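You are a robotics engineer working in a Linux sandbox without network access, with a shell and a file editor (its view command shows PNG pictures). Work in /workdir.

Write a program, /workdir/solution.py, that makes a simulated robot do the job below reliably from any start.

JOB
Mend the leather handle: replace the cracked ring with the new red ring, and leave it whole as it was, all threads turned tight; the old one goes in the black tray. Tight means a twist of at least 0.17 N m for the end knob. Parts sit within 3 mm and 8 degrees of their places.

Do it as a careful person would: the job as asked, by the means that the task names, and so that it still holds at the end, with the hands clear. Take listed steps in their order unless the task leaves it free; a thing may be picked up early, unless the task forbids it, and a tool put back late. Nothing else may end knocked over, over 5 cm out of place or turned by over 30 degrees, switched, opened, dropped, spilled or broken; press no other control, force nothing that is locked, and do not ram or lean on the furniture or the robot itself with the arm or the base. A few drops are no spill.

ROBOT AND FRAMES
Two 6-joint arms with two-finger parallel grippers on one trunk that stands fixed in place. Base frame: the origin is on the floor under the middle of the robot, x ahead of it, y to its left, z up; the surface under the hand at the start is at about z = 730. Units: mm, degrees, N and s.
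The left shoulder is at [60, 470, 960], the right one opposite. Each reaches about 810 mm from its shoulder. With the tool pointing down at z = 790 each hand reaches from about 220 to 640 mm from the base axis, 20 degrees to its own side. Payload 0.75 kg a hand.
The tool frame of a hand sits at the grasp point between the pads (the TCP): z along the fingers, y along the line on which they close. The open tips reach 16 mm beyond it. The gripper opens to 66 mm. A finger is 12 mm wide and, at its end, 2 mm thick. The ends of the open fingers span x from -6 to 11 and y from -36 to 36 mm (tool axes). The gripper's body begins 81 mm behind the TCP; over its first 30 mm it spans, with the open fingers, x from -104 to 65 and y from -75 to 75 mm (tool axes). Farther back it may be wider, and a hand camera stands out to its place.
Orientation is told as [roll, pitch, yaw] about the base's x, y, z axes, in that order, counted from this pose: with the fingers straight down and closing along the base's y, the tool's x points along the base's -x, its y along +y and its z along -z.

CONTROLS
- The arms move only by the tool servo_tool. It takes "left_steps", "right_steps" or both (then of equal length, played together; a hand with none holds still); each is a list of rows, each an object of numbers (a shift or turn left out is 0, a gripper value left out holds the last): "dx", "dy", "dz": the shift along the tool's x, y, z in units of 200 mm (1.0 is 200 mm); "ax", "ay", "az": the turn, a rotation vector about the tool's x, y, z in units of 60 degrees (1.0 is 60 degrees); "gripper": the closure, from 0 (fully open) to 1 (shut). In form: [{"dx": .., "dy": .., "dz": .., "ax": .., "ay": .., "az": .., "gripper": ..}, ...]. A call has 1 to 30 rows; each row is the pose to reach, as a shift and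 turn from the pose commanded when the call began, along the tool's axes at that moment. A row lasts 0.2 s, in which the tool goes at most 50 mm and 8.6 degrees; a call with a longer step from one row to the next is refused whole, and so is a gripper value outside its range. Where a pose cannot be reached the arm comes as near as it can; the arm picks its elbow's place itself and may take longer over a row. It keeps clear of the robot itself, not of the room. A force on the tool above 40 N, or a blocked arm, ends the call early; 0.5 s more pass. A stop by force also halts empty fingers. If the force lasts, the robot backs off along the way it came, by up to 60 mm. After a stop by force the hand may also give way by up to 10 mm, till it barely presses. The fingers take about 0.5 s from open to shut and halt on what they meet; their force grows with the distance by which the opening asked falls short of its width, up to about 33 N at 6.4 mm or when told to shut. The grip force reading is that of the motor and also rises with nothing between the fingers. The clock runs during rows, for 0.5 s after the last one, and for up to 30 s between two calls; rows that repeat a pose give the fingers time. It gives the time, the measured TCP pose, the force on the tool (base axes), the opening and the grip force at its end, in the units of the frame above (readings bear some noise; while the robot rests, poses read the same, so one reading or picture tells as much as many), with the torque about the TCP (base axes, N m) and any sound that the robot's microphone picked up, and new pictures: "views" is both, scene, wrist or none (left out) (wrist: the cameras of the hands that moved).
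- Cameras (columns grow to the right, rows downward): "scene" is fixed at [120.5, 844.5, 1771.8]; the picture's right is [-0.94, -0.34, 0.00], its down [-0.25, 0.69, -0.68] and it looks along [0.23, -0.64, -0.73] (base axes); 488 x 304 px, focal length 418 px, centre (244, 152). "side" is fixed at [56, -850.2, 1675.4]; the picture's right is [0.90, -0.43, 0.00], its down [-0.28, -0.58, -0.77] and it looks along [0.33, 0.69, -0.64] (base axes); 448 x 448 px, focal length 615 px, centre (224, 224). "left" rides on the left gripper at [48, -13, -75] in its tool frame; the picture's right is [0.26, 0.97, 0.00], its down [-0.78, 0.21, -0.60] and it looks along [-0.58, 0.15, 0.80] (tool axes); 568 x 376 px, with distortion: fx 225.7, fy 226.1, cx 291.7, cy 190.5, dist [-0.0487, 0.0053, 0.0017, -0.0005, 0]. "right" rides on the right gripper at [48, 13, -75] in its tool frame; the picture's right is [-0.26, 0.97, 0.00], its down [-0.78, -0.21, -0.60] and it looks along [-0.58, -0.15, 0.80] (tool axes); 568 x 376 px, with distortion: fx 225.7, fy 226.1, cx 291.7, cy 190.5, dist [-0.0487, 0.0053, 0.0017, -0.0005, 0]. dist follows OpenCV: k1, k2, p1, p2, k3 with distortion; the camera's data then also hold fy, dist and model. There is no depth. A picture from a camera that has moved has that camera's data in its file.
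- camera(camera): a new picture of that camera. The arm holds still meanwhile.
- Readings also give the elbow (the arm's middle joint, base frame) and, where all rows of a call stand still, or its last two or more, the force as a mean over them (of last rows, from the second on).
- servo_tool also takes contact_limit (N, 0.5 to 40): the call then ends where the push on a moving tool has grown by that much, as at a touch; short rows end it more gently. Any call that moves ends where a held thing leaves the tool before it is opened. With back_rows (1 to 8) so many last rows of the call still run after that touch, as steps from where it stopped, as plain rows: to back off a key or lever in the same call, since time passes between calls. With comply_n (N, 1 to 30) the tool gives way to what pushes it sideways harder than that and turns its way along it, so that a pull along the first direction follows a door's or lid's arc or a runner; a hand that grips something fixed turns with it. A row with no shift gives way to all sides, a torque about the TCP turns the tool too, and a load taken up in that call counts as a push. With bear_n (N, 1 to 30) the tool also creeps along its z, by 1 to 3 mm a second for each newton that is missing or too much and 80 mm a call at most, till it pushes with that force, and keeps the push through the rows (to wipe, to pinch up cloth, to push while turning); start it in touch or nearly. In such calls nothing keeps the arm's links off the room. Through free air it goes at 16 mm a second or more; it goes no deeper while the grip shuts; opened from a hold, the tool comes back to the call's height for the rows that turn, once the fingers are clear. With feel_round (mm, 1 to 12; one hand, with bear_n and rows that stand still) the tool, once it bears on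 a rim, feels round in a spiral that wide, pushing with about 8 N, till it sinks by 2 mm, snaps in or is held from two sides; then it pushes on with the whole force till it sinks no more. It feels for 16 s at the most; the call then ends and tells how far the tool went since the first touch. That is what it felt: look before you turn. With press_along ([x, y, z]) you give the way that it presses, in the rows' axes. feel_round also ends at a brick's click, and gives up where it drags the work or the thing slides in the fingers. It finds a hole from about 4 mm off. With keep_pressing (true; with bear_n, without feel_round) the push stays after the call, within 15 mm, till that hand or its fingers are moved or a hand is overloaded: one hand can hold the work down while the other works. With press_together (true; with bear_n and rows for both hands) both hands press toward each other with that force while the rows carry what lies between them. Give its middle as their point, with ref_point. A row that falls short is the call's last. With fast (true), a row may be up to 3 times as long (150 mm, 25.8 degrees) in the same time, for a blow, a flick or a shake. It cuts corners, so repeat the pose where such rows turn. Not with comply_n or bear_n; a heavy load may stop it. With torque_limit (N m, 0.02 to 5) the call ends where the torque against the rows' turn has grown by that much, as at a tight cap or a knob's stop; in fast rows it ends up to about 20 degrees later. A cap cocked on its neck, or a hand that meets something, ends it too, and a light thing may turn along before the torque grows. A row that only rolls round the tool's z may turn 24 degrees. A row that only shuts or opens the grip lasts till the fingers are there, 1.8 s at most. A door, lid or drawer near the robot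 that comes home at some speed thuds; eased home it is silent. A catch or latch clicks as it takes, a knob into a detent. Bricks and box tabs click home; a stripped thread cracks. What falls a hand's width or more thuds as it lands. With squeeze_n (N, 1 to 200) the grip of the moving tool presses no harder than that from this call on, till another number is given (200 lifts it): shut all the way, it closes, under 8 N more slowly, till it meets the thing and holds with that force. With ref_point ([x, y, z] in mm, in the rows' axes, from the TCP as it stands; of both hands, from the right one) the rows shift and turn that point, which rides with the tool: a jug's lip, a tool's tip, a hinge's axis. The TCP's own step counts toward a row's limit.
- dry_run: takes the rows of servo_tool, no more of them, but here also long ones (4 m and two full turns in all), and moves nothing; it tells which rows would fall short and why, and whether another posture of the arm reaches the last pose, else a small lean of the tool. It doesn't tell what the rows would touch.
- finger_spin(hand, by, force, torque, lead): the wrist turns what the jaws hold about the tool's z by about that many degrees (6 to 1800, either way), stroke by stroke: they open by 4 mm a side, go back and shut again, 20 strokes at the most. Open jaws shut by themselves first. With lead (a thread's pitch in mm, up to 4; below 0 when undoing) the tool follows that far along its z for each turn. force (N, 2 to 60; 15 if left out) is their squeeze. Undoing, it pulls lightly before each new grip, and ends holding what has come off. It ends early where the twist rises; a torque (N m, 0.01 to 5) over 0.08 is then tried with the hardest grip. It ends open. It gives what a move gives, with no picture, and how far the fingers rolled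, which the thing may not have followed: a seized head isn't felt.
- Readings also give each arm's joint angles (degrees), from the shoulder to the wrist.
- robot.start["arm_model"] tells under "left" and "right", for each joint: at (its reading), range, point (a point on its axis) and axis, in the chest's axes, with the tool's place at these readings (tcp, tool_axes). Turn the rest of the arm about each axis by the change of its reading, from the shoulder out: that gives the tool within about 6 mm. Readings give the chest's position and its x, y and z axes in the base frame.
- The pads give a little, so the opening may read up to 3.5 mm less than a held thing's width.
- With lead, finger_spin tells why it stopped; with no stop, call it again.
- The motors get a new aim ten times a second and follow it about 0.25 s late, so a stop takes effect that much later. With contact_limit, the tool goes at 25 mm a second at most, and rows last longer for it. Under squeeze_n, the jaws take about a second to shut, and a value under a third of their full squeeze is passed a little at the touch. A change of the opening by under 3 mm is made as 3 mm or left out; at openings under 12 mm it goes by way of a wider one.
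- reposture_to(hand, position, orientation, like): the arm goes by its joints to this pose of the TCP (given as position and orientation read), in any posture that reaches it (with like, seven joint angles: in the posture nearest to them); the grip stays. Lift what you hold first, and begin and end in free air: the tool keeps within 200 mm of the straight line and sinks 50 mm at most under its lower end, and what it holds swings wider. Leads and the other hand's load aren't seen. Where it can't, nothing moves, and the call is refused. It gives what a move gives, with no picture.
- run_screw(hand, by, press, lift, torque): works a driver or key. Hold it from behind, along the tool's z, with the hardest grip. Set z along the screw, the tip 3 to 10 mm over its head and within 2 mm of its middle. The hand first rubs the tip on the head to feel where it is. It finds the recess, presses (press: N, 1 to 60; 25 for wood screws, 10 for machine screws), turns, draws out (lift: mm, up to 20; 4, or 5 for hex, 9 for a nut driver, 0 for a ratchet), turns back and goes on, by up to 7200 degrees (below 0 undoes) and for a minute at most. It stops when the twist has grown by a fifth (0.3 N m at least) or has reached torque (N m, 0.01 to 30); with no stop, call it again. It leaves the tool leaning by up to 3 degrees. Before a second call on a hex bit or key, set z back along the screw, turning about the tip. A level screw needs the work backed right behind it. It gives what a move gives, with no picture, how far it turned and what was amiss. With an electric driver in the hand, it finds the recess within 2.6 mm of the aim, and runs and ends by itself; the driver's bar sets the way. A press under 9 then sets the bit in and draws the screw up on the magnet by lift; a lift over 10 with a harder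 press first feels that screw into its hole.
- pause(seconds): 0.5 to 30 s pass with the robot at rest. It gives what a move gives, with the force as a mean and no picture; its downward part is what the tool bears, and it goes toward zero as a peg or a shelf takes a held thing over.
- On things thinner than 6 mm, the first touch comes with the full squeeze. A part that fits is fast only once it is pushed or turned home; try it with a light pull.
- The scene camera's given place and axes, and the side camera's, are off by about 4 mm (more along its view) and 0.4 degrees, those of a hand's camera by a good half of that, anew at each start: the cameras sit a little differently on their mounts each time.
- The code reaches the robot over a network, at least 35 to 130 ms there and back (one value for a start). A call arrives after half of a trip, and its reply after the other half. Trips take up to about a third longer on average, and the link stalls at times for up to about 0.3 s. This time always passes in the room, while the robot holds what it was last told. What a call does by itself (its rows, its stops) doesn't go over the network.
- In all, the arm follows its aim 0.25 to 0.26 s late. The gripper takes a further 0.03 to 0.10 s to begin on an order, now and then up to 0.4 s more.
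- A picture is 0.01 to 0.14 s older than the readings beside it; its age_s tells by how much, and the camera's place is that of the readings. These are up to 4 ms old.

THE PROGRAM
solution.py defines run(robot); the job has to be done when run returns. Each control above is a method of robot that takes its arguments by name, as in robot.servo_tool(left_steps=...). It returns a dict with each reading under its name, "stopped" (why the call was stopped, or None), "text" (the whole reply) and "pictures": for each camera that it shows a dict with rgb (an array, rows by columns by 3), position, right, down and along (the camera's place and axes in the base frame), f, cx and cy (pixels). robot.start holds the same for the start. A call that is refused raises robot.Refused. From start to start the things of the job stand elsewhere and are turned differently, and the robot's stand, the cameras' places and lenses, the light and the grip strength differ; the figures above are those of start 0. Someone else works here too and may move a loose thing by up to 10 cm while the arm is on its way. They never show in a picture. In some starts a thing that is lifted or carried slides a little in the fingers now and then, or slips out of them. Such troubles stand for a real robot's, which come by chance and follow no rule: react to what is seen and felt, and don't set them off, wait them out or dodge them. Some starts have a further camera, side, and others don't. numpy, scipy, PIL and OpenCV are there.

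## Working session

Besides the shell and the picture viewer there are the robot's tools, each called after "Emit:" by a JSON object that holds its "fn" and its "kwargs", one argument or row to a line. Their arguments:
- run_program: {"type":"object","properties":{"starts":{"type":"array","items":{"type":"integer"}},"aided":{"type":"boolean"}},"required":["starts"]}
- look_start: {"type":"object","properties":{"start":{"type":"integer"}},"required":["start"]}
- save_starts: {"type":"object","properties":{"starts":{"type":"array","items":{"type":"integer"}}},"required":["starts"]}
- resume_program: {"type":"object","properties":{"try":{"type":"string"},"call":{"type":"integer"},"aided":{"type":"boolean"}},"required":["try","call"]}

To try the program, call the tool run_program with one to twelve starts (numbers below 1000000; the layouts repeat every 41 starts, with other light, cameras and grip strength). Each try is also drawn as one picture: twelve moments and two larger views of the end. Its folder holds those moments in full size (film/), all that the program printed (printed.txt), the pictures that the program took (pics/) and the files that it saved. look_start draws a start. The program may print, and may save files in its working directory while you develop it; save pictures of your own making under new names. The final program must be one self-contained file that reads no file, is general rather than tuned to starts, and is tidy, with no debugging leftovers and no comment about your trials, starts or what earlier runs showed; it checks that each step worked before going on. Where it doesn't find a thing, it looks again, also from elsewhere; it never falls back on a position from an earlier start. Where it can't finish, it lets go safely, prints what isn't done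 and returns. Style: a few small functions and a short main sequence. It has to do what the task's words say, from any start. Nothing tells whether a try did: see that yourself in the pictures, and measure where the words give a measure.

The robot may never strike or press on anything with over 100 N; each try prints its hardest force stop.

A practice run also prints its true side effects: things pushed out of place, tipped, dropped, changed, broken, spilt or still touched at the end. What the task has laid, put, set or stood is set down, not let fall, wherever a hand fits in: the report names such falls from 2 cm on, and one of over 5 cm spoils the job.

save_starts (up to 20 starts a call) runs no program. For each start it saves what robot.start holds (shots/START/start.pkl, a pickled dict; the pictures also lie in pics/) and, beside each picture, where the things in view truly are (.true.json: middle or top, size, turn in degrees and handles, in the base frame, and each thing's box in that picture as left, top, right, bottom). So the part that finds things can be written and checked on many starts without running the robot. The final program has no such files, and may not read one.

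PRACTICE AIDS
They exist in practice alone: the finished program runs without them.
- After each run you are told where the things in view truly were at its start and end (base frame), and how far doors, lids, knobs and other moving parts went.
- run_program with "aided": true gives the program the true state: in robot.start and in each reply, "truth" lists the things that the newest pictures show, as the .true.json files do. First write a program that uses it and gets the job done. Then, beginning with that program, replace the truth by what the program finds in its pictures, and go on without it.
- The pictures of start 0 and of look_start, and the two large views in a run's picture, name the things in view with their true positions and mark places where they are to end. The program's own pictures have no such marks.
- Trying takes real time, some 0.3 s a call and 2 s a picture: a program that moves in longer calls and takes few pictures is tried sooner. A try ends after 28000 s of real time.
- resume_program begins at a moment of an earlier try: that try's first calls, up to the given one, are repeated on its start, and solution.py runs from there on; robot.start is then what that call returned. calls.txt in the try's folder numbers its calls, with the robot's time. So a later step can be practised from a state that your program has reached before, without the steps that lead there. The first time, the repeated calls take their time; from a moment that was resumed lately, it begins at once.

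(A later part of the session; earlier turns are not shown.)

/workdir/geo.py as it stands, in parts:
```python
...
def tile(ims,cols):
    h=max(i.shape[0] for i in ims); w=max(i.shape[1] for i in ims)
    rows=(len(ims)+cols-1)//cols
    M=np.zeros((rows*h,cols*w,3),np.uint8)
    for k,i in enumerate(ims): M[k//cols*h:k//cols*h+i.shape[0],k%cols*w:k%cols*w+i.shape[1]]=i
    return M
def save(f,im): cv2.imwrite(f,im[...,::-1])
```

View /workdir/v/a.png

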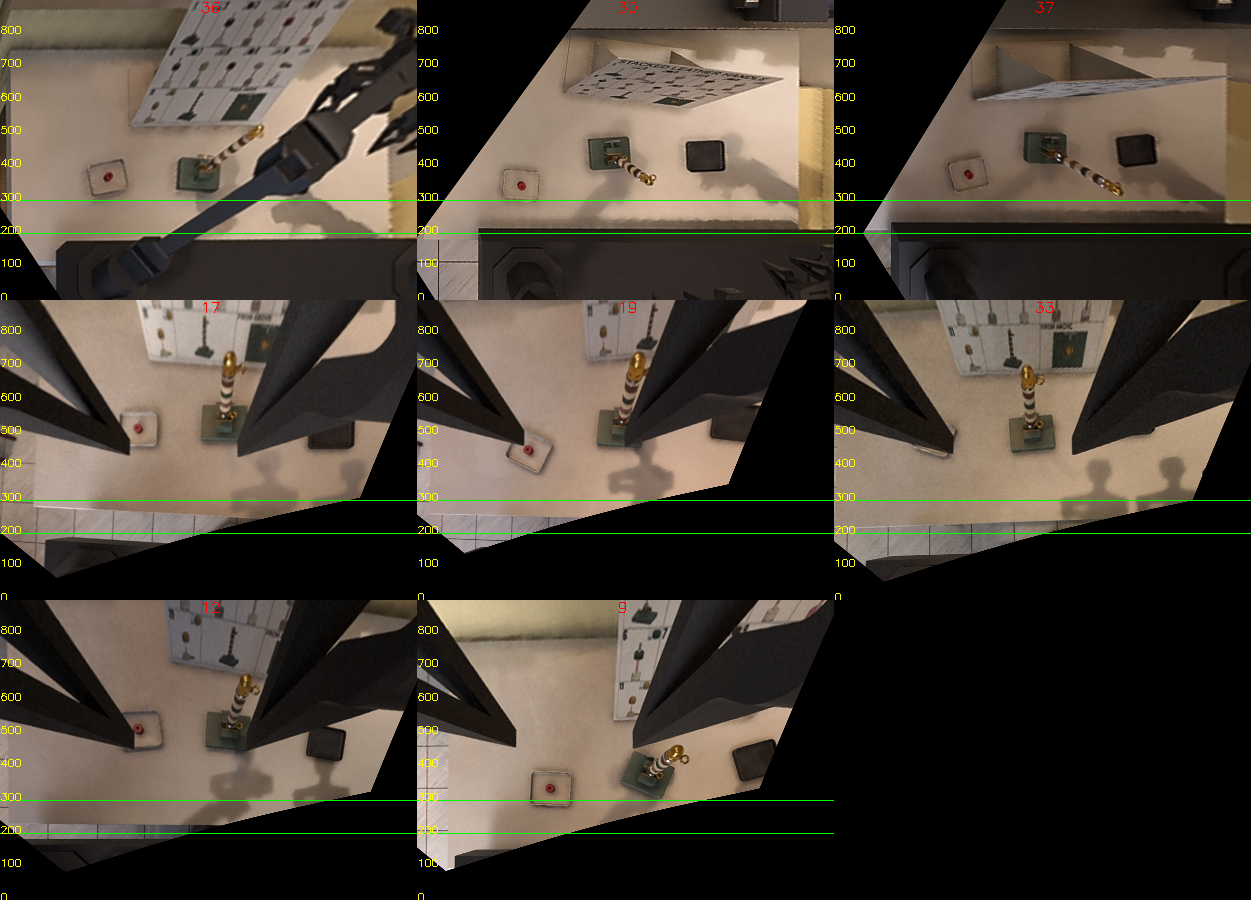

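```bash
cd /workdir; cat > base.py <<'E'
import numpy as np, pickle
from scipy.spatial.transform import Rotation as Rot
R0=np.diag([-1.,1,-1])
def rot(rpy): return Rot.from_euler('xyz',rpy,degrees=True).as_matrix()@R0
def rv(R): return np.degrees(Rot.from_matrix(R).as_rotvec())
def ex(a): return Rot.from_rotvec(np.radians(a)).as_matrix()
LOG=[]
class Arm:
    def __init__(s,robot,side):
        s.robot=robot; s.side=side; s.r=robot.start; s.pc=s.p; s.Rc=s.R
    @property
    def p(s): return np.array(s.r[s.side+'_position'],float)
    @property
    def R(s): return rot(s.r[s.side+'_orientation'])
    def log(s,tag):
        LOG.append(dict(s.r,tag=tag,pc=s.pc.copy(),Rc=s.Rc.copy(),side=s.side))
    def go(s,p,R,grip=None,step=25,tag='go',hold=0,**kw):
        p=np.array(p,float)
        d=s.Rc.T@(p-s.pc); a=rv(s.Rc.T@R)
        n=int(max(1,np.ceil(np.linalg.norm(d)/step),np.ceil(np.linalg.norm(a)/7)))
        rows=[]
        for i in range(1,n+1+hold):
            k=min(1,i/n)
            r=dict(zip(['dx','dy','dz','ax','ay','az'],map(float,[*(d*k/200),*(a*k/60)])))
            if grip is not None: r['gripper']=grip
            rows.append(r)
        s.r=s.robot.servo_tool(**{s.side+'_steps':rows},**kw)
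        s.pc,s.Rc=p,R
        s.log(tag)
        return s.r
    def fine(s,p,R,n=3,**kw):
        s.go(p,R,**kw)
        for i in range(n): s.go(s.pc+p-s.p,R@s.R.T@s.Rc)
    def shot(s,tag='shot',cam=None):
        s.r=s.robot.camera(camera=cam or s.side); s.log(tag); return s.r['pictures'][cam or s.side]
def things(r):
    t=r['truth']
    return {x['name']:x for x in t if 'centre' in x}
def run(robot):
    LOG.append(dict(robot.start,tag='start'))
    try: main(robot)
    finally: pickle.dump(LOG,open('log.pkl','wb'))
E
cat > e2.py <<'E'
def main(robot):
    T=things(robot.start)
    k=np.array(T['end knob']['centre']); red=np.array(T['red ring']['centre'])
    L=Arm(robot,'left')
    L.go(L.pc,L.Rc,tag='zero')
    R=rot([0,-30,-20])
    p=k+[0,0,50]
    L.go(p+[-40,0,40],R); L.go(p,R); L.shot()
    for ax in range(3):
        for o in [1,2,3,4,5,6,7,8,7,6,5,4,3,2,1,0,-1,-2,-3,-4,-5,-6,-7,-8,0]:
            L.go(p+np.eye(3)[ax]*o,R,tag='step')
    L.go(p,R,hold=10,tag='hold')
    for dz,dx in [(35,0),(35,-30),(35,30),(100,0)]:
        L.fine(k+[dx,0,dz],R); L.shot()
    q=(k+red)/2; q[2]=1000
    L.go(q,R); q[2]=820; R=rot([0,-30,0]); L.fine(q,R)
    for g in [0,.2,.4,.6,.8,1,0.3]:
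        L.go(L.pc,L.Rc,grip=g,hold=2); L.shot('grip')
    for dz in [100,50,25]:
        L.fine(red+[0,0,dz],R); L.shot('red')
    rng=np.random.default_rng(0)
    L.go([380,300,1010],R)
    for i in range(25):
        L.go(np.array([380,300,1030])+rng.uniform(-1,1,3)*[70,120,30],rot([rng.uniform(-10,10),rng.uniform(-40,-10),rng.uniform(-40,10)]),tag='rand')
E
cat base.py e2.py > solution.py
```

```text
(no output)
```

Emit:
{"fn": "run_program", "kwargs": {
  "starts": [7],
  "aided": true
}}

```text
start 7: the program ran to its end; ended at 150 s after 160 calls; force stops 0; side effects: none; picture: runs/004_start7/film.png
truly, at the start (base frame, mm): handle vice middle [443.0, 122.0, 825.0], turned -85.0 degrees; brown ring middle [442.0, 122.0, 801.0], turned -85.0 degrees; cream ring middle [442.0, 122.0, 815.0], turned -85.0 degrees; red ring middle [370.0, 391.0, 741.0], turned -86.0 degrees; cream ring middle [442.0, 122.0, 843.0], turned -85.0 degrees; green ring middle [442.0, 122.0, 857.0], turned -85.0 degrees; cream ring middle [442.0, 122.0, 871.0], turned -85.0 degrees; brown ring middle [442.0, 122.0, 885.0], turned -85.0 degrees; ferrule middle [442.0, 122.0, 897.0], turned -85.0 degrees; strap lug middle [443.0, 112.0, 906.0], turned -85.0 degrees; end knob middle [442.0, 122.0, 921.0], turned -85.0 degrees; cracked ring middle [442.0, 122.0, 829.0], turned -85.0 degrees; black tray top [374.0, -199.0, 734.0], turned -90.0 degrees; spares tray middle [370.0, 391.0, 737.0], turned -86.0 degrees; black tray middle [374.0, -199.0, 737.0], turned -90.0 degrees; leaflet middle [717.0, 128.0, 863.0], turned -83.0 degrees
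truly, at the end (base frame, mm): handle vice middle [443.0, 122.0, 825.0], turned -85.0 degrees; brown ring middle [442.0, 122.0, 801.0], turned -85.0 degrees; cream ring middle [442.0, 122.0, 815.0], turned -85.0 degrees; red ring middle [370.0, 391.0, 741.0], turned -86.0 degrees; cream ring middle [442.0, 122.0, 843.0], turned -85.0 degrees; green ring middle [442.0, 122.0, 857.0], turned -85.0 degrees; cream ring middle [442.0, 122.0, 871.0], turned -85.0 degrees; brown ring middle [442.0, 122.0, 885.0], turned -85.0 degrees; ferrule middle [442.0, 122.0, 897.0], turned -85.0 degrees; strap lug middle [443.0, 112.0, 906.0], turned -85.0 degrees; end knob middle [442.0, 122.0, 921.0], turned -85.0 degrees; cracked ring middle [442.0, 122.0, 829.0], turned -85.0 degrees; black tray top [374.0, -199.0, 734.0], turned -90.0 degrees; spares tray middle [370.0, 391.0, 737.0], turned -86.0 degrees; black tray middle [374.0, -199.0, 737.0], turned -90.0 degrees
```

```bash
cd /workdir; cat > t2.py <<'E'
from geo import *
from base import rv
np.set_printoptions(precision=1,suppress=True,linewidth=200)
L=pickle.load(open('runs/004_start7/log.pkl','rb'))
for i,e in enumerate(L[1:]):
    if i<30 or 54<i<82 or e['tag']=='grip':
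        print(i,e['tag'],e['pc'],np.array(e['left_position'])-e['pc'],rv(rot(e['left_orientation'])@e['Rc'].T),e['left_contact_force'],np.array(e['left_joint angles'])[[0,1,3,4,5,6]],*([e['left_width'],e['left_finger_force']] if e['tag']=='grip' else []))
ims=[e['pictures']['left']['rgb'] for e in L[1:] if e['pictures']]
print(len(ims))
save('v/a.png',tile([ims[i] for i in [0,1,2,4,7,10,12,13,14]],3))
E
python3 t2.py
```

```text
0 zero [ 359.1  214.4 1053.6] [-0.3  0.3  0. ] [0. 0. 0.] [-1.2, 1.2, -0.1] [40.5  7.4 81.9  0.  92.  40.3]
1 go [ 402.  122. 1011.] [2.3 0.8 5.4] [-0.1 -0.2  0.1] [0.5, 0.0, 1.0] [ 51.4   9.1  92.  -18.9  54.1  39.4]
2 go [442. 122. 971.] [-2.9  0.7  0.8] [0.4 0.2 0.1] [-3.0, 2.4, 0.0] [ 47.7  15.7  91.4 -18.5  47.9  37.1]Traceback (most recent call last):
  File "/workdir/t2.py", line 7, in <module>
    print(i,e['tag'],e['pc'],np.array(e['left_position'])-e['pc'],rv(rot(e['left_orientation'])@e['Rc'].T),e['left_contact_force'],np.array(e['left_joint angles'])[[0,1,3,4,5,6]],*([e['left_width'],e['left_finger_force']] if e['tag']=='grip' else []))
                                      ~^^^^^^^^^^^^^^^^^
KeyError: 'left_position'
```

View /workdir/v/a.png

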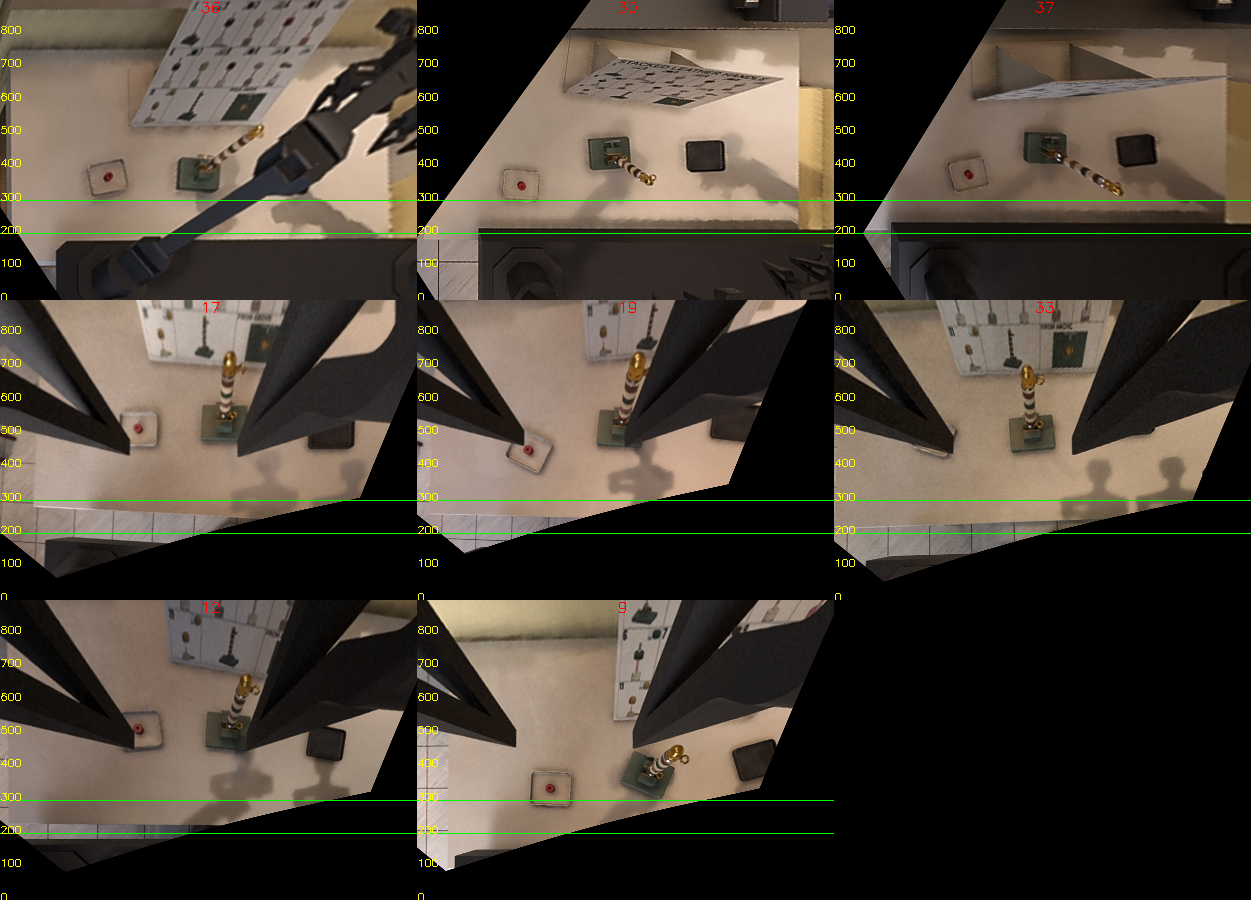

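```bash
cd /workdir; cat >> geo.py <<'E'
def load(run):
    L=pickle.load(open(glob.glob(f'runs/{run}*/log.pkl')[0],'rb')); out=[]
    for e in L:
        out.append(dict({k:v for k,v in (out[-1] if out else {}).items() if k!='pictures'},**e))
    return out
np.set_printoptions(precision=1,suppress=True,linewidth=200)
E
sed -i "s#^L=pickle.*#L=load('004')#" t2.py; python3 t2.py
```

```text
0 zero [ 359.1  214.4 1053.6] [-0.3  0.3  0. ] [0. 0. 0.] [-1.2, 1.2, -0.1] [40.5  7.4 81.9  0.  92.  40.3]
1 go [ 402.  122. 1011.] [2.3 0.8 5.4] [-0.1 -0.2  0.1] [0.5, 0.0, 1.0] [ 51.4   9.1  92.  -18.9  54.1  39.4]
2 go [442. 122. 971.] [-2.9  0.7  0.8] [0.4 0.2 0.1] [-3.0, 2.4, 0.0] [ 47.7  15.7  91.4 -18.5  47.9  37.1]
3 shot [442. 122. 971.] [-2.9  0.7  0.8] [0.4 0.2 0.1] [-3.0, 2.4, 0.0] [ 47.7  15.7  91.4 -18.5  47.9  37.1]
4 step [443. 122. 971.] [-3.  -0.1  0.8] [0.3 0.2 0. ] [-2.9, 2.5, -0.7] [ 47.7  15.7  91.2 -18.4  47.9  37. ]
5 step [444. 122. 971.] [-3.2  0.   0. ] [ 0.3  0.2 -0.1] [-3.1, 2.3, -0.5] [ 47.6  15.9  91.1 -18.3  47.8  36.8]
6 step [445. 122. 971.] [-3.8 -0.4  0. ] [ 0.3  0.1 -0.1] [-2.1, 2.7, -0.8] [ 47.6  16.   91.  -18.3  47.8  36.8]
7 step [446. 122. 971.] [-3.7 -0.1 -0.4] [ 0.3  0.2 -0.1] [-2.8, 1.9, -1.5] [ 47.5  16.1  90.8 -18.3  47.8  36.6]
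8 step [447. 122. 971.] [-3.8 -0.6  0.5] [ 0.3  0.1 -0.1] [-2.3, 2.3, -0.8] [ 47.4  16.2  90.6 -18.2  47.8  36.4]
9 step [448. 122. 971.] [-3.4 -0.9  0.3] [ 0.2  0.  -0.1] [-1.5, 2.8, -0.5] [ 47.3  16.4  90.3 -18.1  47.8  36.3]
10 step [449. 122. 971.] [-4.2 -0.9 -0.2] [ 0.3  0.1 -0.1] [-2.5, 2.5, -0.5] [ 47.3  16.5  90.3 -18.1  47.8  36.3]
11 step [450. 122. 971.] [-3.5 -1.3  0.7] [ 0.2  0.  -0.1] [-4.0, 2.3, -0.4] [ 47.1  16.6  89.9 -18.   47.9  36. ]
12 step [449. 122. 971.] [-2.  -0.8  0.7] [ 0.2  0.  -0.1] [-0.9, 0.7, 0.4] [ 47.1  16.7  89.9 -18.   47.9  36. ]
13 step [448. 122. 971.] [-1.  -0.8  0.7] [ 0.2  0.  -0.1] [-0.8, 1.2, 0.7] [ 47.1  16.7  89.9 -18.   47.9  36. ]
14 step [447. 122. 971.] [ 0.  -0.8  0.7] [ 0.2  0.  -0.1] [-0.1, 0.1, 1.1] [ 47.1  16.7  89.9 -18.   47.9  36. ]
15 step [446. 122. 971.] [ 1.  -0.9  0.7] [ 0.2  0.  -0.1] [1.3, -2.2, 1.5] [ 47.1  16.7  89.9 -18.   47.9  36. ]
16 step [445. 122. 971.] [ 1.   0.4 -2. ] [ 0.5  0.1 -0.1] [0.4, -1.3, 0.2] [ 47.1  16.7  90.3 -18.1  47.7  36. ]
17 step [444. 122. 971.] [ 1.9  0.8 -2.5] [0.5 0.2 0. ] [2.5, -1.3, 1.4] [ 47.1  16.7  90.4 -18.2  47.7  36.2]
18 step [443. 122. 971.] [ 2.6  1.3 -2.7] [0.5 0.2 0. ] [2.0, -1.5, 0.4] [ 47.1  16.7  90.5 -18.2  47.7  36.3]
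19 step [442. 122. 971.] [ 3.   1.8 -4.4] [0.7 0.4 0.2] [1.9, -2.3, 0.5] [ 47.1  16.7  90.7 -18.3  47.7  36.5]
20 step [441. 122. 971.] [ 2.9  1.6 -5.4] [0.8 0.4 0.2] [2.8, -2.2, 0.4] [ 47.2  16.7  90.9 -18.4  47.7  36.7]
21 step [440. 122. 971.] [ 3.2  1.8 -6.5] [0.8 0.5 0.2] [2.7, -3.3, 0.2] [ 47.3  16.7  91.1 -18.5  47.6  36.8]
22 step [439. 122. 971.] [ 3.   1.2 -7.1] [0.8 0.5 0.1] [2.4, -2.4, -1.0] [ 47.5  16.7  91.2 -18.5  47.6  37. ]
23 step [438. 122. 971.] [ 3.2  1.5 -6.6] [0.8 0.5 0.2] [2.5, -2.7, -0.5] [ 47.5  16.5  91.4 -18.6  47.6  37.1]
24 step [437. 122. 971.] [ 3.2  0.9 -6.1] [0.8 0.5 0.1] [1.8, -2.9, 0.0] [ 47.7  16.4  91.5 -18.6  47.6  37.2]
25 step [436. 122. 971.] [ 3.3  1.1 -6.8] [0.9 0.5 0.2] [3.5, -2.6, -0.9] [ 47.7  16.3  91.7 -18.7  47.6  37.4]
26 step [435. 122. 971.] [ 2.9  0.8 -6.7] [0.8 0.5 0.1] [3.3, -2.7, 0.2] [ 47.9  16.2  91.8 -18.8  47.6  37.6]
27 step [434. 122. 971.] [ 2.9  1.  -6.2] [0.8 0.5 0.1] [3.2, -2.9, -0.4] [ 48.   16.   92.  -18.8  47.6  37.7]
28 step [442. 122. 971.] [-3.9 -0.9 -3.1] [ 0.5  0.3 -0.1] [-1.2, 0.8, -1.8] [ 47.9  16.   91.5 -18.6  47.7  37.3]
29 step [442. 123. 971.] [-3.2 -1.2 -3. ] [ 0.6  0.3 -0.1] [-0.6, 0.1, -0.2] [ 47.8  16.   91.5 -18.5  47.7  37.1]
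55 step [442. 122. 973.] [-1.4 -1.6 -6.2] [ 0.6  0.4 -0.2] [2.1, -2.9, -0.5] [ 47.7  16.5  90.9 -18.4  47.8  36.9]
56 step [442. 122. 974.] [-1.5 -0.5 -7.4] [ 0.9  0.6 -0.1] [0.6, -1.2, -0.6] [ 47.7  16.5  90.9 -18.3  48.1  36.7]
57 step [442. 122. 975.] [-1.8  0.  -8.6] [ 1.   0.7 -0. ] [0.1, -1.3, -1.8] [ 47.7  16.5  90.9 -18.3  48.2  36.7]
58 step [442. 122. 976.] [-2.   0.3 -9.8] [ 1.   0.8 -0. ] [0.3, -2.1, -1.3] [ 47.7  16.5  90.9 -18.2  48.3  36.7]
59 step [442. 122. 977.] [ -2.4   0.2 -10.3] [ 1.2  0.9 -0.1] [0.2, -0.3, -1.2] [ 47.7  16.5  90.7 -18.1  48.6  36.4]
60 step [442. 122. 978.] [ -2.1   0.2 -10.4] [ 1.2  0.9 -0.1] [0.4, -0.6, -2.0] [ 47.7  16.5  90.6 -18.1  48.8  36.4]
61 step [442. 122. 979.] [ -2.3   0.3 -11.3] [ 1.2  0.9 -0.2] [-0.7, -0.9, -1.7] [ 47.7  16.5  90.6 -18.   48.9  36.3]
62 step [442. 122. 978.] [ -2.3   0.3 -10.3] [ 1.2  0.9 -0.2] [0.1, -1.8, -1.1] [ 47.7  16.5  90.6 -18.   48.9  36.3]
63 step [442. 122. 977.] [-2.1  0.  -9.1] [ 1.2  0.9 -0.2] [0.0, -1.2, -1.1] [ 47.7  16.5  90.6 -18.   48.8  36.3]
64 step [442. 122. 976.] [-1.6 -0.3 -8.1] [ 1.   0.8 -0.2] [0.9, -1.3, -0.9] [ 47.7  16.5  90.6 -18.   48.6  36.3]
65 step [442. 122. 975.] [-1.3 -0.9 -6.8] [ 0.9  0.6 -0.3] [2.7, -1.7, -0.6] [ 47.7  16.5  90.6 -18.   48.4  36.3]
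66 step [442. 122. 974.] [-1.  -1.2 -5.7] [ 0.8  0.5 -0.3] [0.7, -2.3, 0.2] [ 47.7  16.5  90.6 -18.1  48.3  36.3]
67 step [442. 122. 973.] [-1.  -1.6 -4.5] [ 0.8  0.4 -0.4] [2.6, -1.7, 0.1] [ 47.7  16.5  90.6 -18.2  48.1  36.3]
68 step [442. 122. 972.] [-1.  -1.1 -4.8] [ 0.8  0.4 -0.4] [2.6, -3.6, -0.5] [ 47.7  16.5  90.8 -18.3  47.9  36.5]
69 step [442. 122. 971.] [-1.  -1.1 -4.3] [ 0.7  0.4 -0.3] [0.8, -1.3, -0.9] [ 47.7  16.5  91.  -18.4  47.7  36.7]
70 step [442. 122. 970.] [-0.9 -1.1 -3.3] [ 0.7  0.4 -0.3] [2.2, -1.3, -0.2] [ 47.7  16.5  91.  -18.4  47.7  36.7]
71 step [442. 122. 969.] [-0.4 -1.7 -1.9] [ 0.5  0.1 -0.3] [2.5, -2.7, 1.1] [ 47.7  16.5  91.  -18.4  47.4  36.7]
72 step [442. 122. 968.] [-0.5 -1.6 -2.2] [ 0.5  0.1 -0.3] [1.2, -2.7, 0.3] [ 47.7  16.5  91.2 -18.5  47.2  36.8]
73 step [442. 122. 967.] [-0.3 -2.1 -1.1] [ 0.4  0.1 -0.4] [2.0, -2.5, 0.2] [ 47.7  16.5  91.2 -18.5  47.   36.8]
74 step [442. 122. 966.] [-0.3 -2.4  0.3] [ 0.3  0.  -0.4] [0.9, 0.1, 1.8] [ 47.7  16.5  91.2 -18.5  46.8  36.9]
75 step [442. 122. 965.] [-0.4 -2.5  0.8] [ 0.2 -0.1 -0.3] [1.0, -1.6, 1.1] [ 47.7  16.5  91.3 -18.5  46.7  36.9]
76 step [442. 122. 964.] [-0.3 -2.3  1. ] [ 0.2 -0.1 -0.4] [0.5, -1.9, 1.8] [ 47.7  16.5  91.5 -18.6  46.5  36.9]
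77 step [442. 122. 963.] [-0.6 -2.1  0.8] [ 0.2 -0.1 -0.5] [0.7, -1.1, 1.1] [ 47.7  16.5  91.7 -18.7  46.3  37. ]
78 step [442. 122. 971.] [-2.5  0.3 -8.4] [ 0.8  0.6 -0.1] [-0.6, 0.4, -1.3] [ 47.7  16.5  91.7 -18.5  47.3  37. ]
79 hold [442. 122. 971.] [-2.5  0.3 -8.3] [ 0.8  0.7 -0.1] [-1.0, 0.5, -1.2] [ 47.7  16.5  91.7 -18.5  47.3  37. ]
80 go [442. 122. 956.] [-0.2 -2.6  5. ] [-0.1 -0.4 -0.4] [0.0, -0.7, 1.1] [ 47.7  16.6  92.2 -19.   45.3  37.6]
81 go [442.2 124.6 951. ] [ 0.1 -2.6  5.8] [-0.2 -0.6 -0.7] [-0.2, -0.3, 2.2] [ 47.4  16.7  93.  -19.1  44.6  37.6]
106 grip [400.4 257.1 814.1] [ 4.1 -1.   4. ] [-0.6 -0.7  0.5] [0.7, -1.5, 0.0] [ 41.   16.8 126.  -55.4  23.3  90.1] 66.0 0.1
108 grip [400.4 257.1 814.1] [ 3.8 -0.5  3.8] [-0.3 -0.6  0.4] [-0.4, -0.1, -1.2] [ 41.   16.8 126.  -55.   23.4  89.6] 52.9 0.1
110 grip [400.4 257.1 814.1] [ 3.3 -0.9  3.2] [-0.4 -0.3  0.3] [-0.5, -0.9, 0.6] [ 41.   16.8 126.  -54.4  23.3  89. ] 40.0 0.1
112 grip [400.4 257.1 814.1] [ 2.7 -0.5  3.1] [-0.3 -0.1  0.1] [0.0, 0.6, -0.3] [ 41.   16.8 126.  -53.9  23.4  88.4] 26.0 0.0
114 grip [400.4 257.1 814.1] [ 3.1 -0.5  3.2] [-0.3 -0.2  0. ] [0.0, 0.5, 1.3] [ 41.   16.8 126.  -54.2  23.4  88.6] 13.1 0.0
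116 grip [400.4 257.1 814.1] [ 3.5 -0.8  3.5] [-0.3 -0.4  0. ] [1.9, -0.7, -0.5] [ 41.   16.8 126.  -54.7  23.4  89. ] 0.0 25.7
118 grip [400.4 257.1 814.1] [ 2.1 -0.5  2.6] [-0.4 -0.   0.4] [-1.2, 0.6, -0.1] [ 41.   16.8 126.  -53.5  23.4  88.3] 46.5 0.0
15
```

View /workdir/v/a.png

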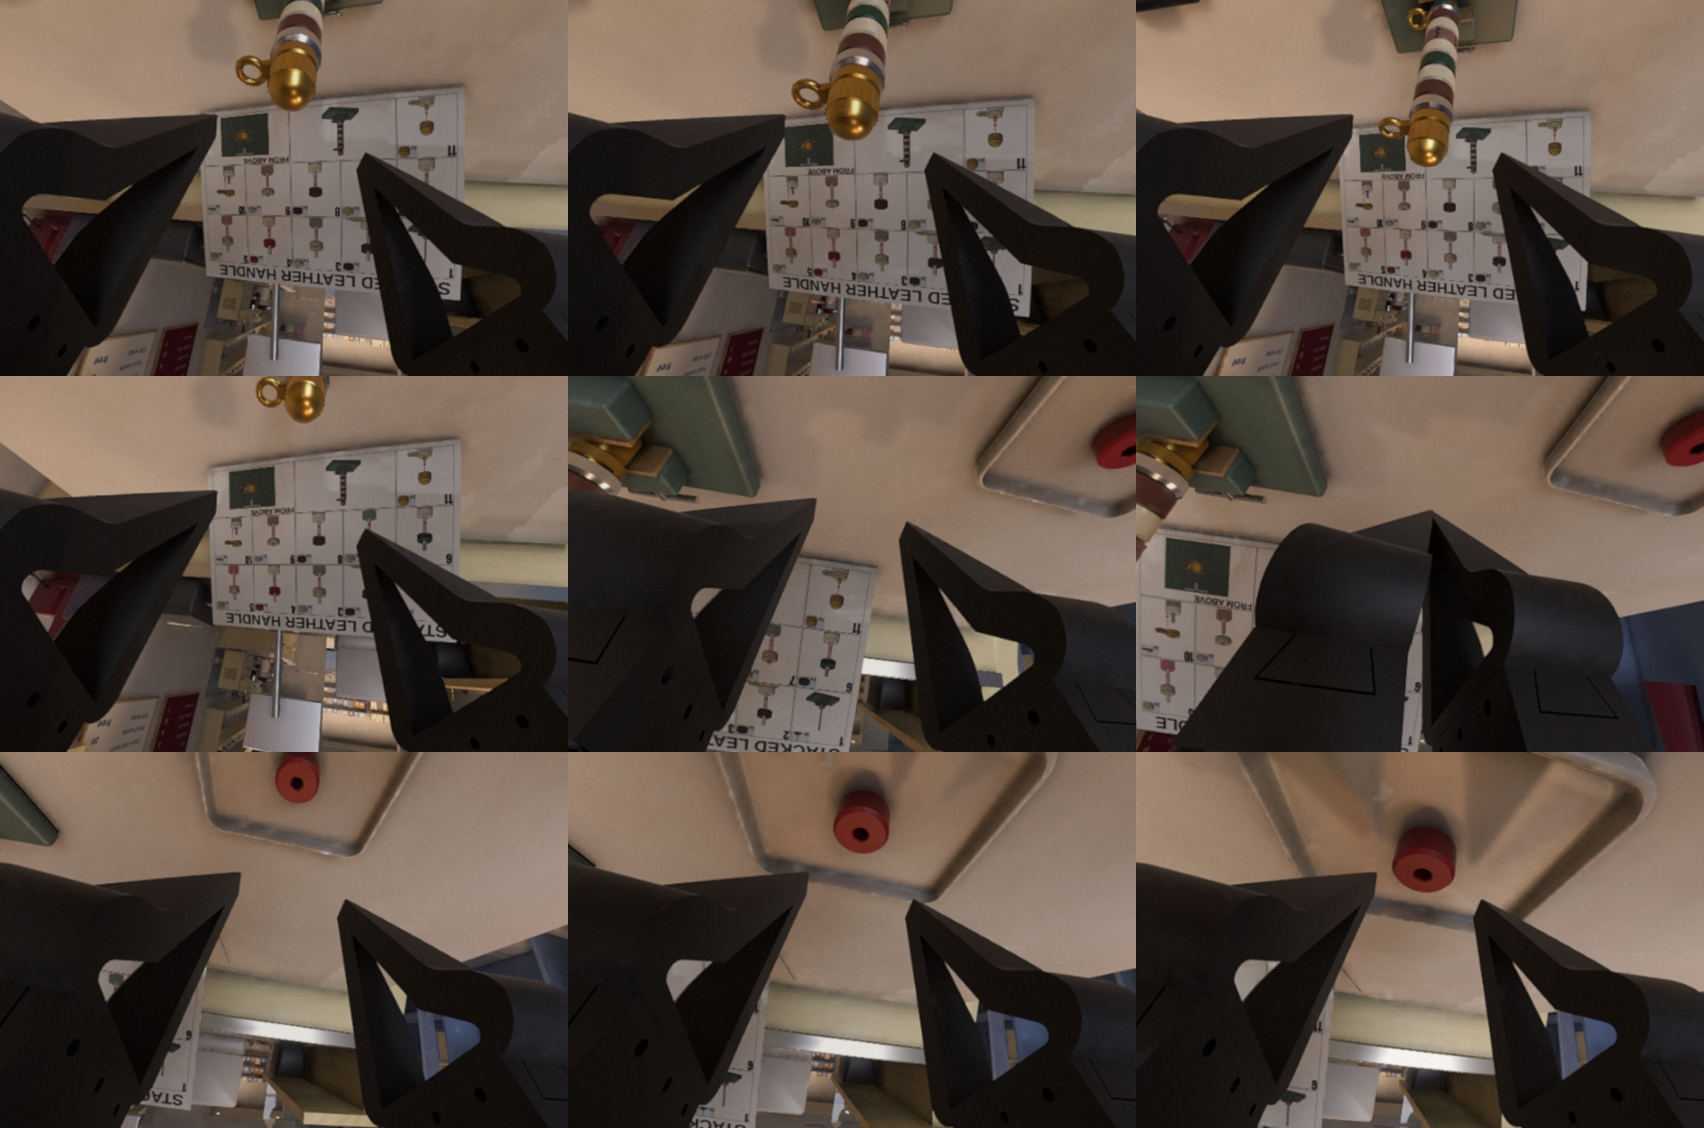

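```bash
cd /workdir; cat > kin.py <<'E'
import numpy as np
from scipy.spatial.transform import Rotation as Rot
J=[0,1,3,4,5,6]
def rv(R): return np.degrees(Rot.from_matrix(R).as_rotvec())
def ex(a): return Rot.from_rotvec(np.radians(a)).as_matrix()
class Kin:
    def __init__(s,start,side):
        m=start['arm_model'][side]; o=np.array(start['chest position']); A=np.array(start['chest axes']).T
        s.at=np.array(m['at'])[J]; s.pt=np.array(m['point'])[J]@A.T+o; s.ax=np.array(m['axis'])[J]@A.T
        s.ax/=np.linalg.norm(s.ax,axis=1)[:,None]
        s.p=A@m['tcp']+o; u,_,v=np.linalg.svd(A@np.array(m['tool_axes']).T); s.R=u@v; s.rng=np.array(m['range'])[J]
    def fk(s,q,jac=False):
        R=np.eye(3); t=np.zeros(3); ax=[]; pt=[]
        for a,p,d in zip(s.ax,s.pt,q-s.at):
            ax.append(R@a); pt.append(R@p+t); M=ex(a*d); t=t+R@(p-M@p); R=R@M
        P=R@s.p+t
        if not jac: return P,R@s.R
        ax=np.array(ax)
        return P,R@s.R,np.vstack([np.radians(np.cross(ax,P-np.array(pt))).T,ax.T])
    def ik(s,p,R,q,n=20):
        q=np.array(q,float)
        for i in range(n):
            P,Q,Jm=s.fk(q,True); e=np.r_[p-P,rv(R@Q.T)]
            if np.abs(e).max()<1e-4: break
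            d=np.linalg.solve(Jm.T@Jm+1e-4*np.eye(6),Jm.T@e); q+=d*min(1,15/np.abs(d).max())
        return q
E
cat > t3.py <<'E'
from geo import *
from kin import *
np.set_printoptions(precision=2,floatmode='fixed',sign=' ')
L=load('004'); K=Kin(L[0],'left')
for i,e in enumerate(L[1:]):
    if e['pictures']: continue
    q=np.array(e['left_joint angles'])[J]
    P,R=K.fk(q); qm=K.ik(np.array(e['left_position']),rot(e['left_orientation']),q); qc=K.ik(e['pc'],e['Rc'],q)
    if i<30 or i>95: print(i,e['tag'],'fkerr',R.T@(P-e['left_position']),'q-qc',qm-qc,'dqc',qc-last if i else 0)
    last=qc
E
python3 t3.py
```

```text
0 zero fkerr [-0.39 -0.03 -0.24] q-qc [-0.00 -0.08  0.11 -0.00 -0.03 -0.00] dqc 0
1 go fkerr [-0.10  0.02  0.13] q-qc [-0.28 -0.14 -0.80  0.20  0.64 -0.44] dqc [ 11.14   1.80  10.90 -19.07 -38.50  -0.65]
2 go fkerr [ 0.21  0.41  1.01] q-qc [ 0.31 -0.27  0.14 -0.26  0.67  0.33] dqc [-4.22  6.68 -1.62  0.81 -6.10 -2.93]
4 step fkerr [-0.01  0.24 -0.28] q-qc [ 0.35 -0.21  0.05 -0.17  0.65  0.30] dqc [-0.10  0.12 -0.18  0.07  0.03 -0.15]
5 step fkerr [-0.02  0.05  0.04] q-qc [ 0.34 -0.22  0.22 -0.16  0.46  0.23] dqc [-0.10  0.12 -0.18  0.07  0.03 -0.15]
6 step fkerr [ 0.18  0.07  0.21] q-qc [ 0.46 -0.28  0.35 -0.32  0.35  0.46] dqc [-0.10  0.12 -0.18  0.07  0.03 -0.15]
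7 step fkerr [-0.43 -0.18 -0.38] q-qc [ 0.40 -0.25  0.34 -0.22  0.39  0.35] dqc [-0.10  0.12 -0.19  0.07  0.03 -0.15]
8 step fkerr [-0.16  0.18  0.13] q-qc [ 0.47 -0.28  0.25 -0.31  0.45  0.44] dqc [-0.10  0.12 -0.19  0.07  0.03 -0.15]
9 step fkerr [-0.33 -0.03 -0.10] q-qc [ 0.44 -0.25  0.28 -0.28  0.24  0.40] dqc [-0.10  0.12 -0.19  0.07  0.03 -0.15]
10 step fkerr [ 0.02 -0.11  0.16] q-qc [ 0.54 -0.25  0.35 -0.38  0.35  0.57] dqc [-0.10  0.13 -0.19  0.07  0.03 -0.15]
11 step fkerr [-0.46  0.53 -0.26] q-qc [ 0.48 -0.23  0.18 -0.28  0.34  0.42] dqc [-0.10  0.13 -0.19  0.07  0.03 -0.15]
12 step fkerr [ 0.24 -0.12  0.38] q-qc [ 0.29 -0.11 -0.01 -0.16  0.34  0.16] dqc [ 0.10 -0.13  0.19 -0.07 -0.03  0.15]
13 step fkerr [ 0.24 -0.12  0.38] q-qc [ 0.19  0.01 -0.19 -0.09  0.37  0.01] dqc [ 0.10 -0.13  0.19 -0.07 -0.03  0.15]
14 step fkerr [ 0.24 -0.12  0.38] q-qc [ 0.10  0.14 -0.38 -0.01  0.40 -0.14] dqc [ 0.10 -0.12  0.19 -0.07 -0.03  0.15]
15 step fkerr [ 0.27 -0.03  0.37] q-qc [ 0.01  0.28 -0.59  0.05  0.44 -0.27] dqc [ 0.10 -0.12  0.19 -0.07 -0.03  0.15]
16 step fkerr [-0.29 -0.28  0.18] q-qc [-0.04  0.40 -0.30 -0.15  0.34 -0.18] dqc [ 0.10 -0.12  0.19 -0.07 -0.03  0.15]
17 step fkerr [-0.21 -0.21  0.23] q-qc [-0.17  0.54 -0.45 -0.05  0.42 -0.26] dqc [ 0.10 -0.12  0.18 -0.07 -0.03  0.15]
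18 step fkerr [-0.03 -0.37  0.64] q-qc [-0.28  0.57 -0.45  0.00  0.36 -0.39] dqc [ 0.10 -0.12  0.18 -0.07 -0.03  0.15]
19 step fkerr [-0.31 -0.01  0.25] q-qc [-0.34  0.77 -0.48 -0.01  0.43 -0.31] dqc [ 0.10 -0.12  0.18 -0.07 -0.03  0.15]
20 step fkerr [-0.15  0.34  0.42] q-qc [-0.29  0.91 -0.52 -0.09  0.49 -0.19] dqc [ 0.10 -0.12  0.18 -0.07 -0.03  0.15]
21 step fkerr [-0.10 -0.02  0.38] q-qc [-0.36  1.03 -0.50 -0.01  0.42 -0.27] dqc [ 0.10 -0.12  0.18 -0.07 -0.03  0.15]
22 step fkerr [ 0.07 -0.50  0.33] q-qc [-0.31  1.10 -0.49 -0.01  0.33 -0.30] dqc [ 0.10 -0.12  0.18 -0.07 -0.03  0.15]
23 step fkerr [-0.10  0.13  0.34] q-qc [-0.34  1.07 -0.54 -0.02  0.43 -0.25] dqc [ 0.10 -0.12  0.18 -0.07 -0.02  0.15]
24 step fkerr [ 0.34 -0.41  0.38] q-qc [-0.30  1.11 -0.69  0.05  0.52 -0.38] dqc [ 0.10 -0.12  0.18 -0.07 -0.02  0.15]
25 step fkerr [-0.03  0.36  0.16] q-qc [-0.29  1.16 -0.63 -0.10  0.47 -0.24] dqc [ 0.10 -0.12  0.18 -0.07 -0.02  0.15]
26 step fkerr [-0.35 -0.11  0.08] q-qc [-0.27  1.12 -0.59  0.00  0.42 -0.29] dqc [ 0.10 -0.12  0.18 -0.07 -0.02  0.15]
27 step fkerr [-0.20 -0.34  0.00] q-qc [-0.29  1.06 -0.60  0.03  0.48 -0.34] dqc [ 0.10 -0.12  0.18 -0.07 -0.02  0.15]
28 step fkerr [-0.21  0.58  0.19] q-qc [ 0.48  0.09  0.32 -0.24  0.31  0.41] dqc [-0.80  0.97 -1.44  0.57  0.20 -1.19]
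29 step fkerr [ 0.06  0.31  0.24] q-qc [ 0.48  0.24  0.08 -0.32  0.46  0.44] dqc [-0.09 -0.13  0.20  0.03 -0.09 -0.08]
96 go fkerr [-0.32 -0.00 -0.15] q-qc [-0.36  0.91  0.68 -0.16 -0.05 -0.04] dqc [ 0.31 -0.75 -0.90  0.34  0.37  0.14]
97 go fkerr [-0.15  0.04  0.24] q-qc [-0.41  1.02  0.35  0.09  0.28 -0.01] dqc [ 0.04 -0.16  0.21 -0.17 -0.32 -0.12]
98 go fkerr [-0.04  0.10  0.18] q-qc [-0.45  1.13  0.08  0.25  0.49  0.09] dqc [ 0.06 -0.12  0.34 -0.25 -0.33 -0.03]
100 go fkerr [-0.43  0.06 -0.06] q-qc [ 0.09  0.87 -0.39  0.01 -0.18  0.13] dqc [-12.43 -19.49  30.43   5.15 -11.79 -11.98]
101 go fkerr [-0.28 -0.19 -0.31] q-qc [-0.46 -0.81 -0.47  1.14  0.25 -1.43] dqc [  5.50  23.32  11.20 -43.72 -20.06  67.82]
102 go fkerr [-0.51 -0.03 -0.19] q-qc [-0.43 -0.62 -0.74  0.82  0.37 -1.05] dqc [ 0.47  0.84  0.44 -1.15 -0.25  1.45]
103 go fkerr [ 0.42  0.40  0.34] q-qc [-0.36 -0.45 -0.64  0.04  0.29 -0.10] dqc [-0.04 -0.21  0.30  0.32 -0.12 -0.38]
104 go fkerr [-0.14  0.33  0.45] q-qc [-0.25 -0.27 -0.40 -0.49 -0.04  0.71] dqc [-0.07 -0.19 -0.10  0.80  0.08 -0.98]
105 go fkerr [-0.22  0.33  0.50] q-qc [-0.24 -0.28 -0.38 -0.51 -0.04  0.73] dqc [ 0.00  0.00  0.00  0.00  0.00  0.00]
107 go fkerr [-0.03  0.18  0.48] q-qc [-0.21 -0.26 -0.41 -0.24  0.18  0.34] dqc [ 0.00  0.00  0.00 -0.00  0.00  0.00]
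109 go fkerr [ 0.06  0.22  0.20] q-qc [-0.27 -0.22 -0.46  0.53  0.01 -0.52] dqc [-0.00 -0.00 -0.00  0.00  0.00 -0.00]
111 go fkerr [ 0.18  0.16  0.41] q-qc [-0.28 -0.26 -0.46  1.11  0.14 -1.24] dqc [-0.00 -0.00 -0.00  0.00  0.00 -0.00]
113 go fkerr [ 0.17  0.16  0.30] q-qc [-0.31 -0.26 -0.45  0.83  0.06 -1.10] dqc [ 0.00  0.00  0.00 -0.00  0.00  0.00]
115 go fkerr [-0.02  0.48  0.36] q-qc [-0.25 -0.24 -0.46  0.32  0.08 -0.57] dqc [ 0.00  0.00  0.00 -0.00  0.00  0.00]
117 go fkerr [-0.03  0.14  0.26] q-qc [-0.27 -0.25 -0.38  1.19  0.03 -1.01] dqc [-0.00 -0.00 -0.00  0.00 -0.00 -0.00]
119 go fkerr [-0.01 -0.06  0.13] q-qc [ 0.16  0.49 -0.59  1.69 -0.15 -1.27] dqc [-20.70 -18.03  20.00  -3.75 -11.43 -13.37]
120 go fkerr [-0.04  0.38  0.29] q-qc [ 0.43  0.55 -0.37 -1.34 -0.51  1.71] dqc [-0.17 -0.49  0.59 -1.65  0.16  1.22]
121 go fkerr [-0.21 -0.31 -0.03] q-qc [ 0.46  0.58 -0.20 -0.22 -0.41  0.51] dqc [-0.26 -0.06 -0.23  2.81  0.36 -2.77]
122 go fkerr [-0.25 -0.47  0.49] q-qc [ 0.04  0.25  0.04  2.70 -0.44 -2.38] dqc [-0.03 -0.03 -0.17 -0.90 -0.11  1.00]
124 go fkerr [ 0.07 -0.17  0.05] q-qc [-0.24 -0.69 -0.77  1.31 -0.62 -0.71] dqc [  0.47  12.47   1.09 -65.72  -0.04  67.18]
125 go fkerr [ 0.24  0.06 -0.01] q-qc [-0.38 -0.62 -0.80 -0.12 -0.90  0.05] dqc [ 0.26  0.75  0.75 -1.27  0.66  0.70]
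126 go fkerr [-0.14 -0.02 -0.08] q-qc [-0.45 -0.35 -0.86  0.02 -1.15 -0.39] dqc [ 0.11 -0.13  0.05  1.31  0.23 -0.67]
127 go fkerr [-0.37 -0.03 -0.01] q-qc [-0.38 -0.10 -0.73 -0.50 -0.90  0.51] dqc [ 0.08 -0.27  0.06 -0.01  0.25  0.31]
129 go fkerr [ 0.20  0.10 -0.19] q-qc [ 0.12 -0.77 -0.20  1.32 -1.15 -1.15] dqc [ -0.44   6.11  -1.05 -17.93   3.19  18.12]
130 go fkerr [ 0.08 -0.18  0.02] q-qc [ 0.18 -0.50 -0.39 -1.11 -0.56  1.32] dqc [-0.13  0.79  0.19 -1.16  1.16  1.00]
131 go fkerr [ 0.01 -0.11 -0.03] q-qc [ 0.16 -0.12 -0.52 -1.09 -0.22  1.33] dqc [-0.06 -0.27  0.20  2.21 -0.58 -2.27]
132 go fkerr [-0.18  0.02  0.03] q-qc [ 0.18  0.27 -0.64 -0.27 -0.08  0.70] dqc [ 0.02 -0.40  0.13  0.06 -0.37 -0.09]
134 go fkerr [-0.41 -0.15 -0.19] q-qc [-0.36  0.45  0.83 -0.40 -0.42  0.59] dqc [  17.23  -30.60  -28.90  117.98   35.00 -111.41]
135 rand fkerr [ 0.27  0.17  0.21] q-qc [ 0.18 -0.47  0.72 -0.02 -0.40  0.14] dqc [ -2.84  11.91 -14.58  19.91   6.84  -8.13]
136 rand fkerr [-0.53  0.18  0.05] q-qc [ 0.08  0.51 -0.14  0.48 -0.15  0.23] dqc [-14.05 -10.52   5.44  -0.67   5.77 -57.10]
137 rand fkerr [ 0.38  0.07  0.29] q-qc [-0.44 -0.56  0.82 -0.11 -0.23 -0.67] dqc [ 16.45  22.01 -28.64   3.83   8.55  40.29]
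138 rand fkerr [-0.29 -0.36 -0.25] q-qc [ 0.30  0.73 -0.37  0.24 -0.11 -0.33] dqc [ -3.31 -24.15  37.53  -2.46 -18.99   2.47]
139 rand fkerr [-0.16  0.12  0.23] q-qc [-0.68 -0.74  1.28  0.47 -1.10 -0.59] dqc [  5.91  11.68 -23.51 -16.76  22.28  10.90]
140 rand fkerr [-0.31  0.35  0.27] q-qc [ 0.35  0.61 -0.45 -0.50  0.44  0.87] dqc [ -6.16  -3.65  14.94   8.77 -23.49 -22.14]
141 rand fkerr [-0.52  0.51 -0.26] q-qc [ 0.31  0.47  0.26  0.31 -0.52  0.42] dqc [-25.48 -13.89   3.77  19.96  11.95 -33.52]
142 rand fkerr [-0.34  0.15  0.31] q-qc [-0.26 -0.31  0.26  0.23 -0.03 -0.09] dqc [ 36.44  12.60  -2.26 -40.68  -8.62  70.12]
143 rand fkerr [-0.03  0.03 -0.08] q-qc [ 0.01  0.08  0.81  0.09 -0.32  0.24] dqc [-33.22 -15.30   4.37  41.86  20.33 -79.25]
144 rand fkerr [ 0.09  0.10  0.62] q-qc [-0.23 -0.50  0.80 -0.16  0.03  0.11] dqc [ 34.49  10.06   0.14 -25.81 -31.35  45.84]
145 rand fkerr [-0.10  0.08 -0.08] q-qc [-0.31 -0.49  0.81 -0.35 -0.50 -0.10] dqc [  3.37   5.93  -2.77 -12.53   8.48  38.16]
146 rand fkerr [-0.50 -0.24  0.01] q-qc [-0.15  0.12  0.06  0.56 -0.39 -0.31] dqc [-36.95 -21.39  13.22  28.52   5.12 -39.23]
147 rand fkerr [-0.33  0.24  0.26] q-qc [-0.74 -0.91  1.33  1.08 -0.81 -0.83] dqc [ 3.59  7.62 -7.70 -9.85  2.77 11.42]
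148 rand fkerr [-0.01  0.11  0.47] q-qc [-0.51 -0.60  0.71  0.44  0.02 -0.45] dqc [ 14.74  18.81 -21.22  -4.37   1.58   5.54]
149 rand fkerr [-0.13 -0.23  0.30] q-qc [-0.76  0.61 -0.46  0.69 -0.34 -0.54] dqc [  5.21 -21.36  26.12 -19.12  -7.27  14.41]
150 rand fkerr [-0.22  0.12  0.00] q-qc [-0.05 -0.24  0.69  0.39 -0.66  0.05] dqc [-21.68  23.84 -22.86  20.99  15.42 -22.44]
151 rand fkerr [-0.17  0.25 -0.24] q-qc [-0.42  0.37 -0.08  0.50 -0.48 -0.25] dqc [ -3.25 -33.68  23.86  12.69  -9.76 -42.12]
152 rand fkerr [-0.16 -0.04 -0.04] q-qc [-0.66 -0.51  0.86  1.04 -0.24 -0.85] dqc [  5.64  20.25  -8.84 -15.16  -8.86  45.77]
153 rand fkerr [ 0.13 -0.12  0.17] q-qc [-0.32  0.42 -0.08  0.33 -0.57 -0.38] dqc [ -4.26 -11.02   3.98  31.32  19.33 -61.66]
154 rand fkerr [ 0.20  0.63 -0.09] q-qc [-0.91 -0.47  0.58  0.79 -0.02 -1.07] dqc [  6.38  22.09 -26.02  -4.41   4.34  11.24]
155 rand fkerr [ 0.05  0.07  0.32] q-qc [-0.76  0.41 -0.36  0.98  0.15 -1.07] dqc [ 16.19 -19.66  23.47 -19.45 -24.50  30.84]
156 rand fkerr [-0.05 -0.36 -0.12] q-qc [-0.04 -0.77  1.04  0.37 -0.54 -0.99] dqc [ -0.78  23.63 -17.66   1.23   3.45  13.21]
157 rand fkerr [ 0.07  0.11  0.17] q-qc [-0.03  0.70 -0.31  0.47 -0.25 -0.23] dqc [-9.68 -5.06  2.56  2.35  9.48 -6.69]
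158 rand fkerr [ 0.18 -0.02  0.90] q-qc [-0.58 -0.41  0.61  0.33 -0.42  0.23] dqc [  3.56   7.23 -12.04   1.99   5.49 -20.69]
159 rand fkerr [-0.14  0.30  0.36] q-qc [-0.24  0.35  0.18  0.92 -0.87 -0.72] dqc [ -3.90 -25.85  36.59 -21.12 -16.58  41.42]
```

```bash
cd /workdir; cat > e3.py <<'E'
def look(target,campos,side='left'):
    # tool pose whose camera is at campos and whose fingers leave target free
    target=np.array(target,float); campos=np.array(campos,float)
    d=target-campos; yaw=np.degrees(np.arctan2(d[1],d[0])); el=np.degrees(np.arctan2(np.hypot(d[0],d[1]),-d[2]))
    R=rot([0,-(el-15),yaw]); return campos-R@[48.7,-12,-74],R
def main(robot):
    T=things(robot.start)
    k=np.array(T['end knob']['centre']); red=np.array(T['red ring']['centre'])
    L=Arm(robot,'left'); Rr=Arm(robot,'right')
    Rr.go([300,-300,1050],rot([0,0,0]))
    b=np.array([k[0],k[1],730.])
    for az,r,h,tz in [(160,40,330,100),(160,100,280,100),(120,120,240,90),(90,130,200,60),(90,130,150,40),(60,130,150,40),(130,130,150,40),(150,130,160,40),(140,100,190,150),(90,100,190,170),(90,100,260,170)]:
        p,R=look(b+[0,0,tz],b+[r*np.cos(np.radians(az)),r*np.sin(np.radians(az)),h])
        L.fine(p,R,n=1); L.shot(); print(p,L.p,L.r.get('stopped')) if 0 else 0
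        L.r=LOG[-2]
E
sed -i 's/s.r=s.robot.camera(camera=cam or s.side); s.log(tag)/s.r=dict(s.r,**s.robot.camera(camera=cam or s.side)); s.log(tag)/' base.py
cat base.py e3.py > solution.py
```

```text
(no output)
```

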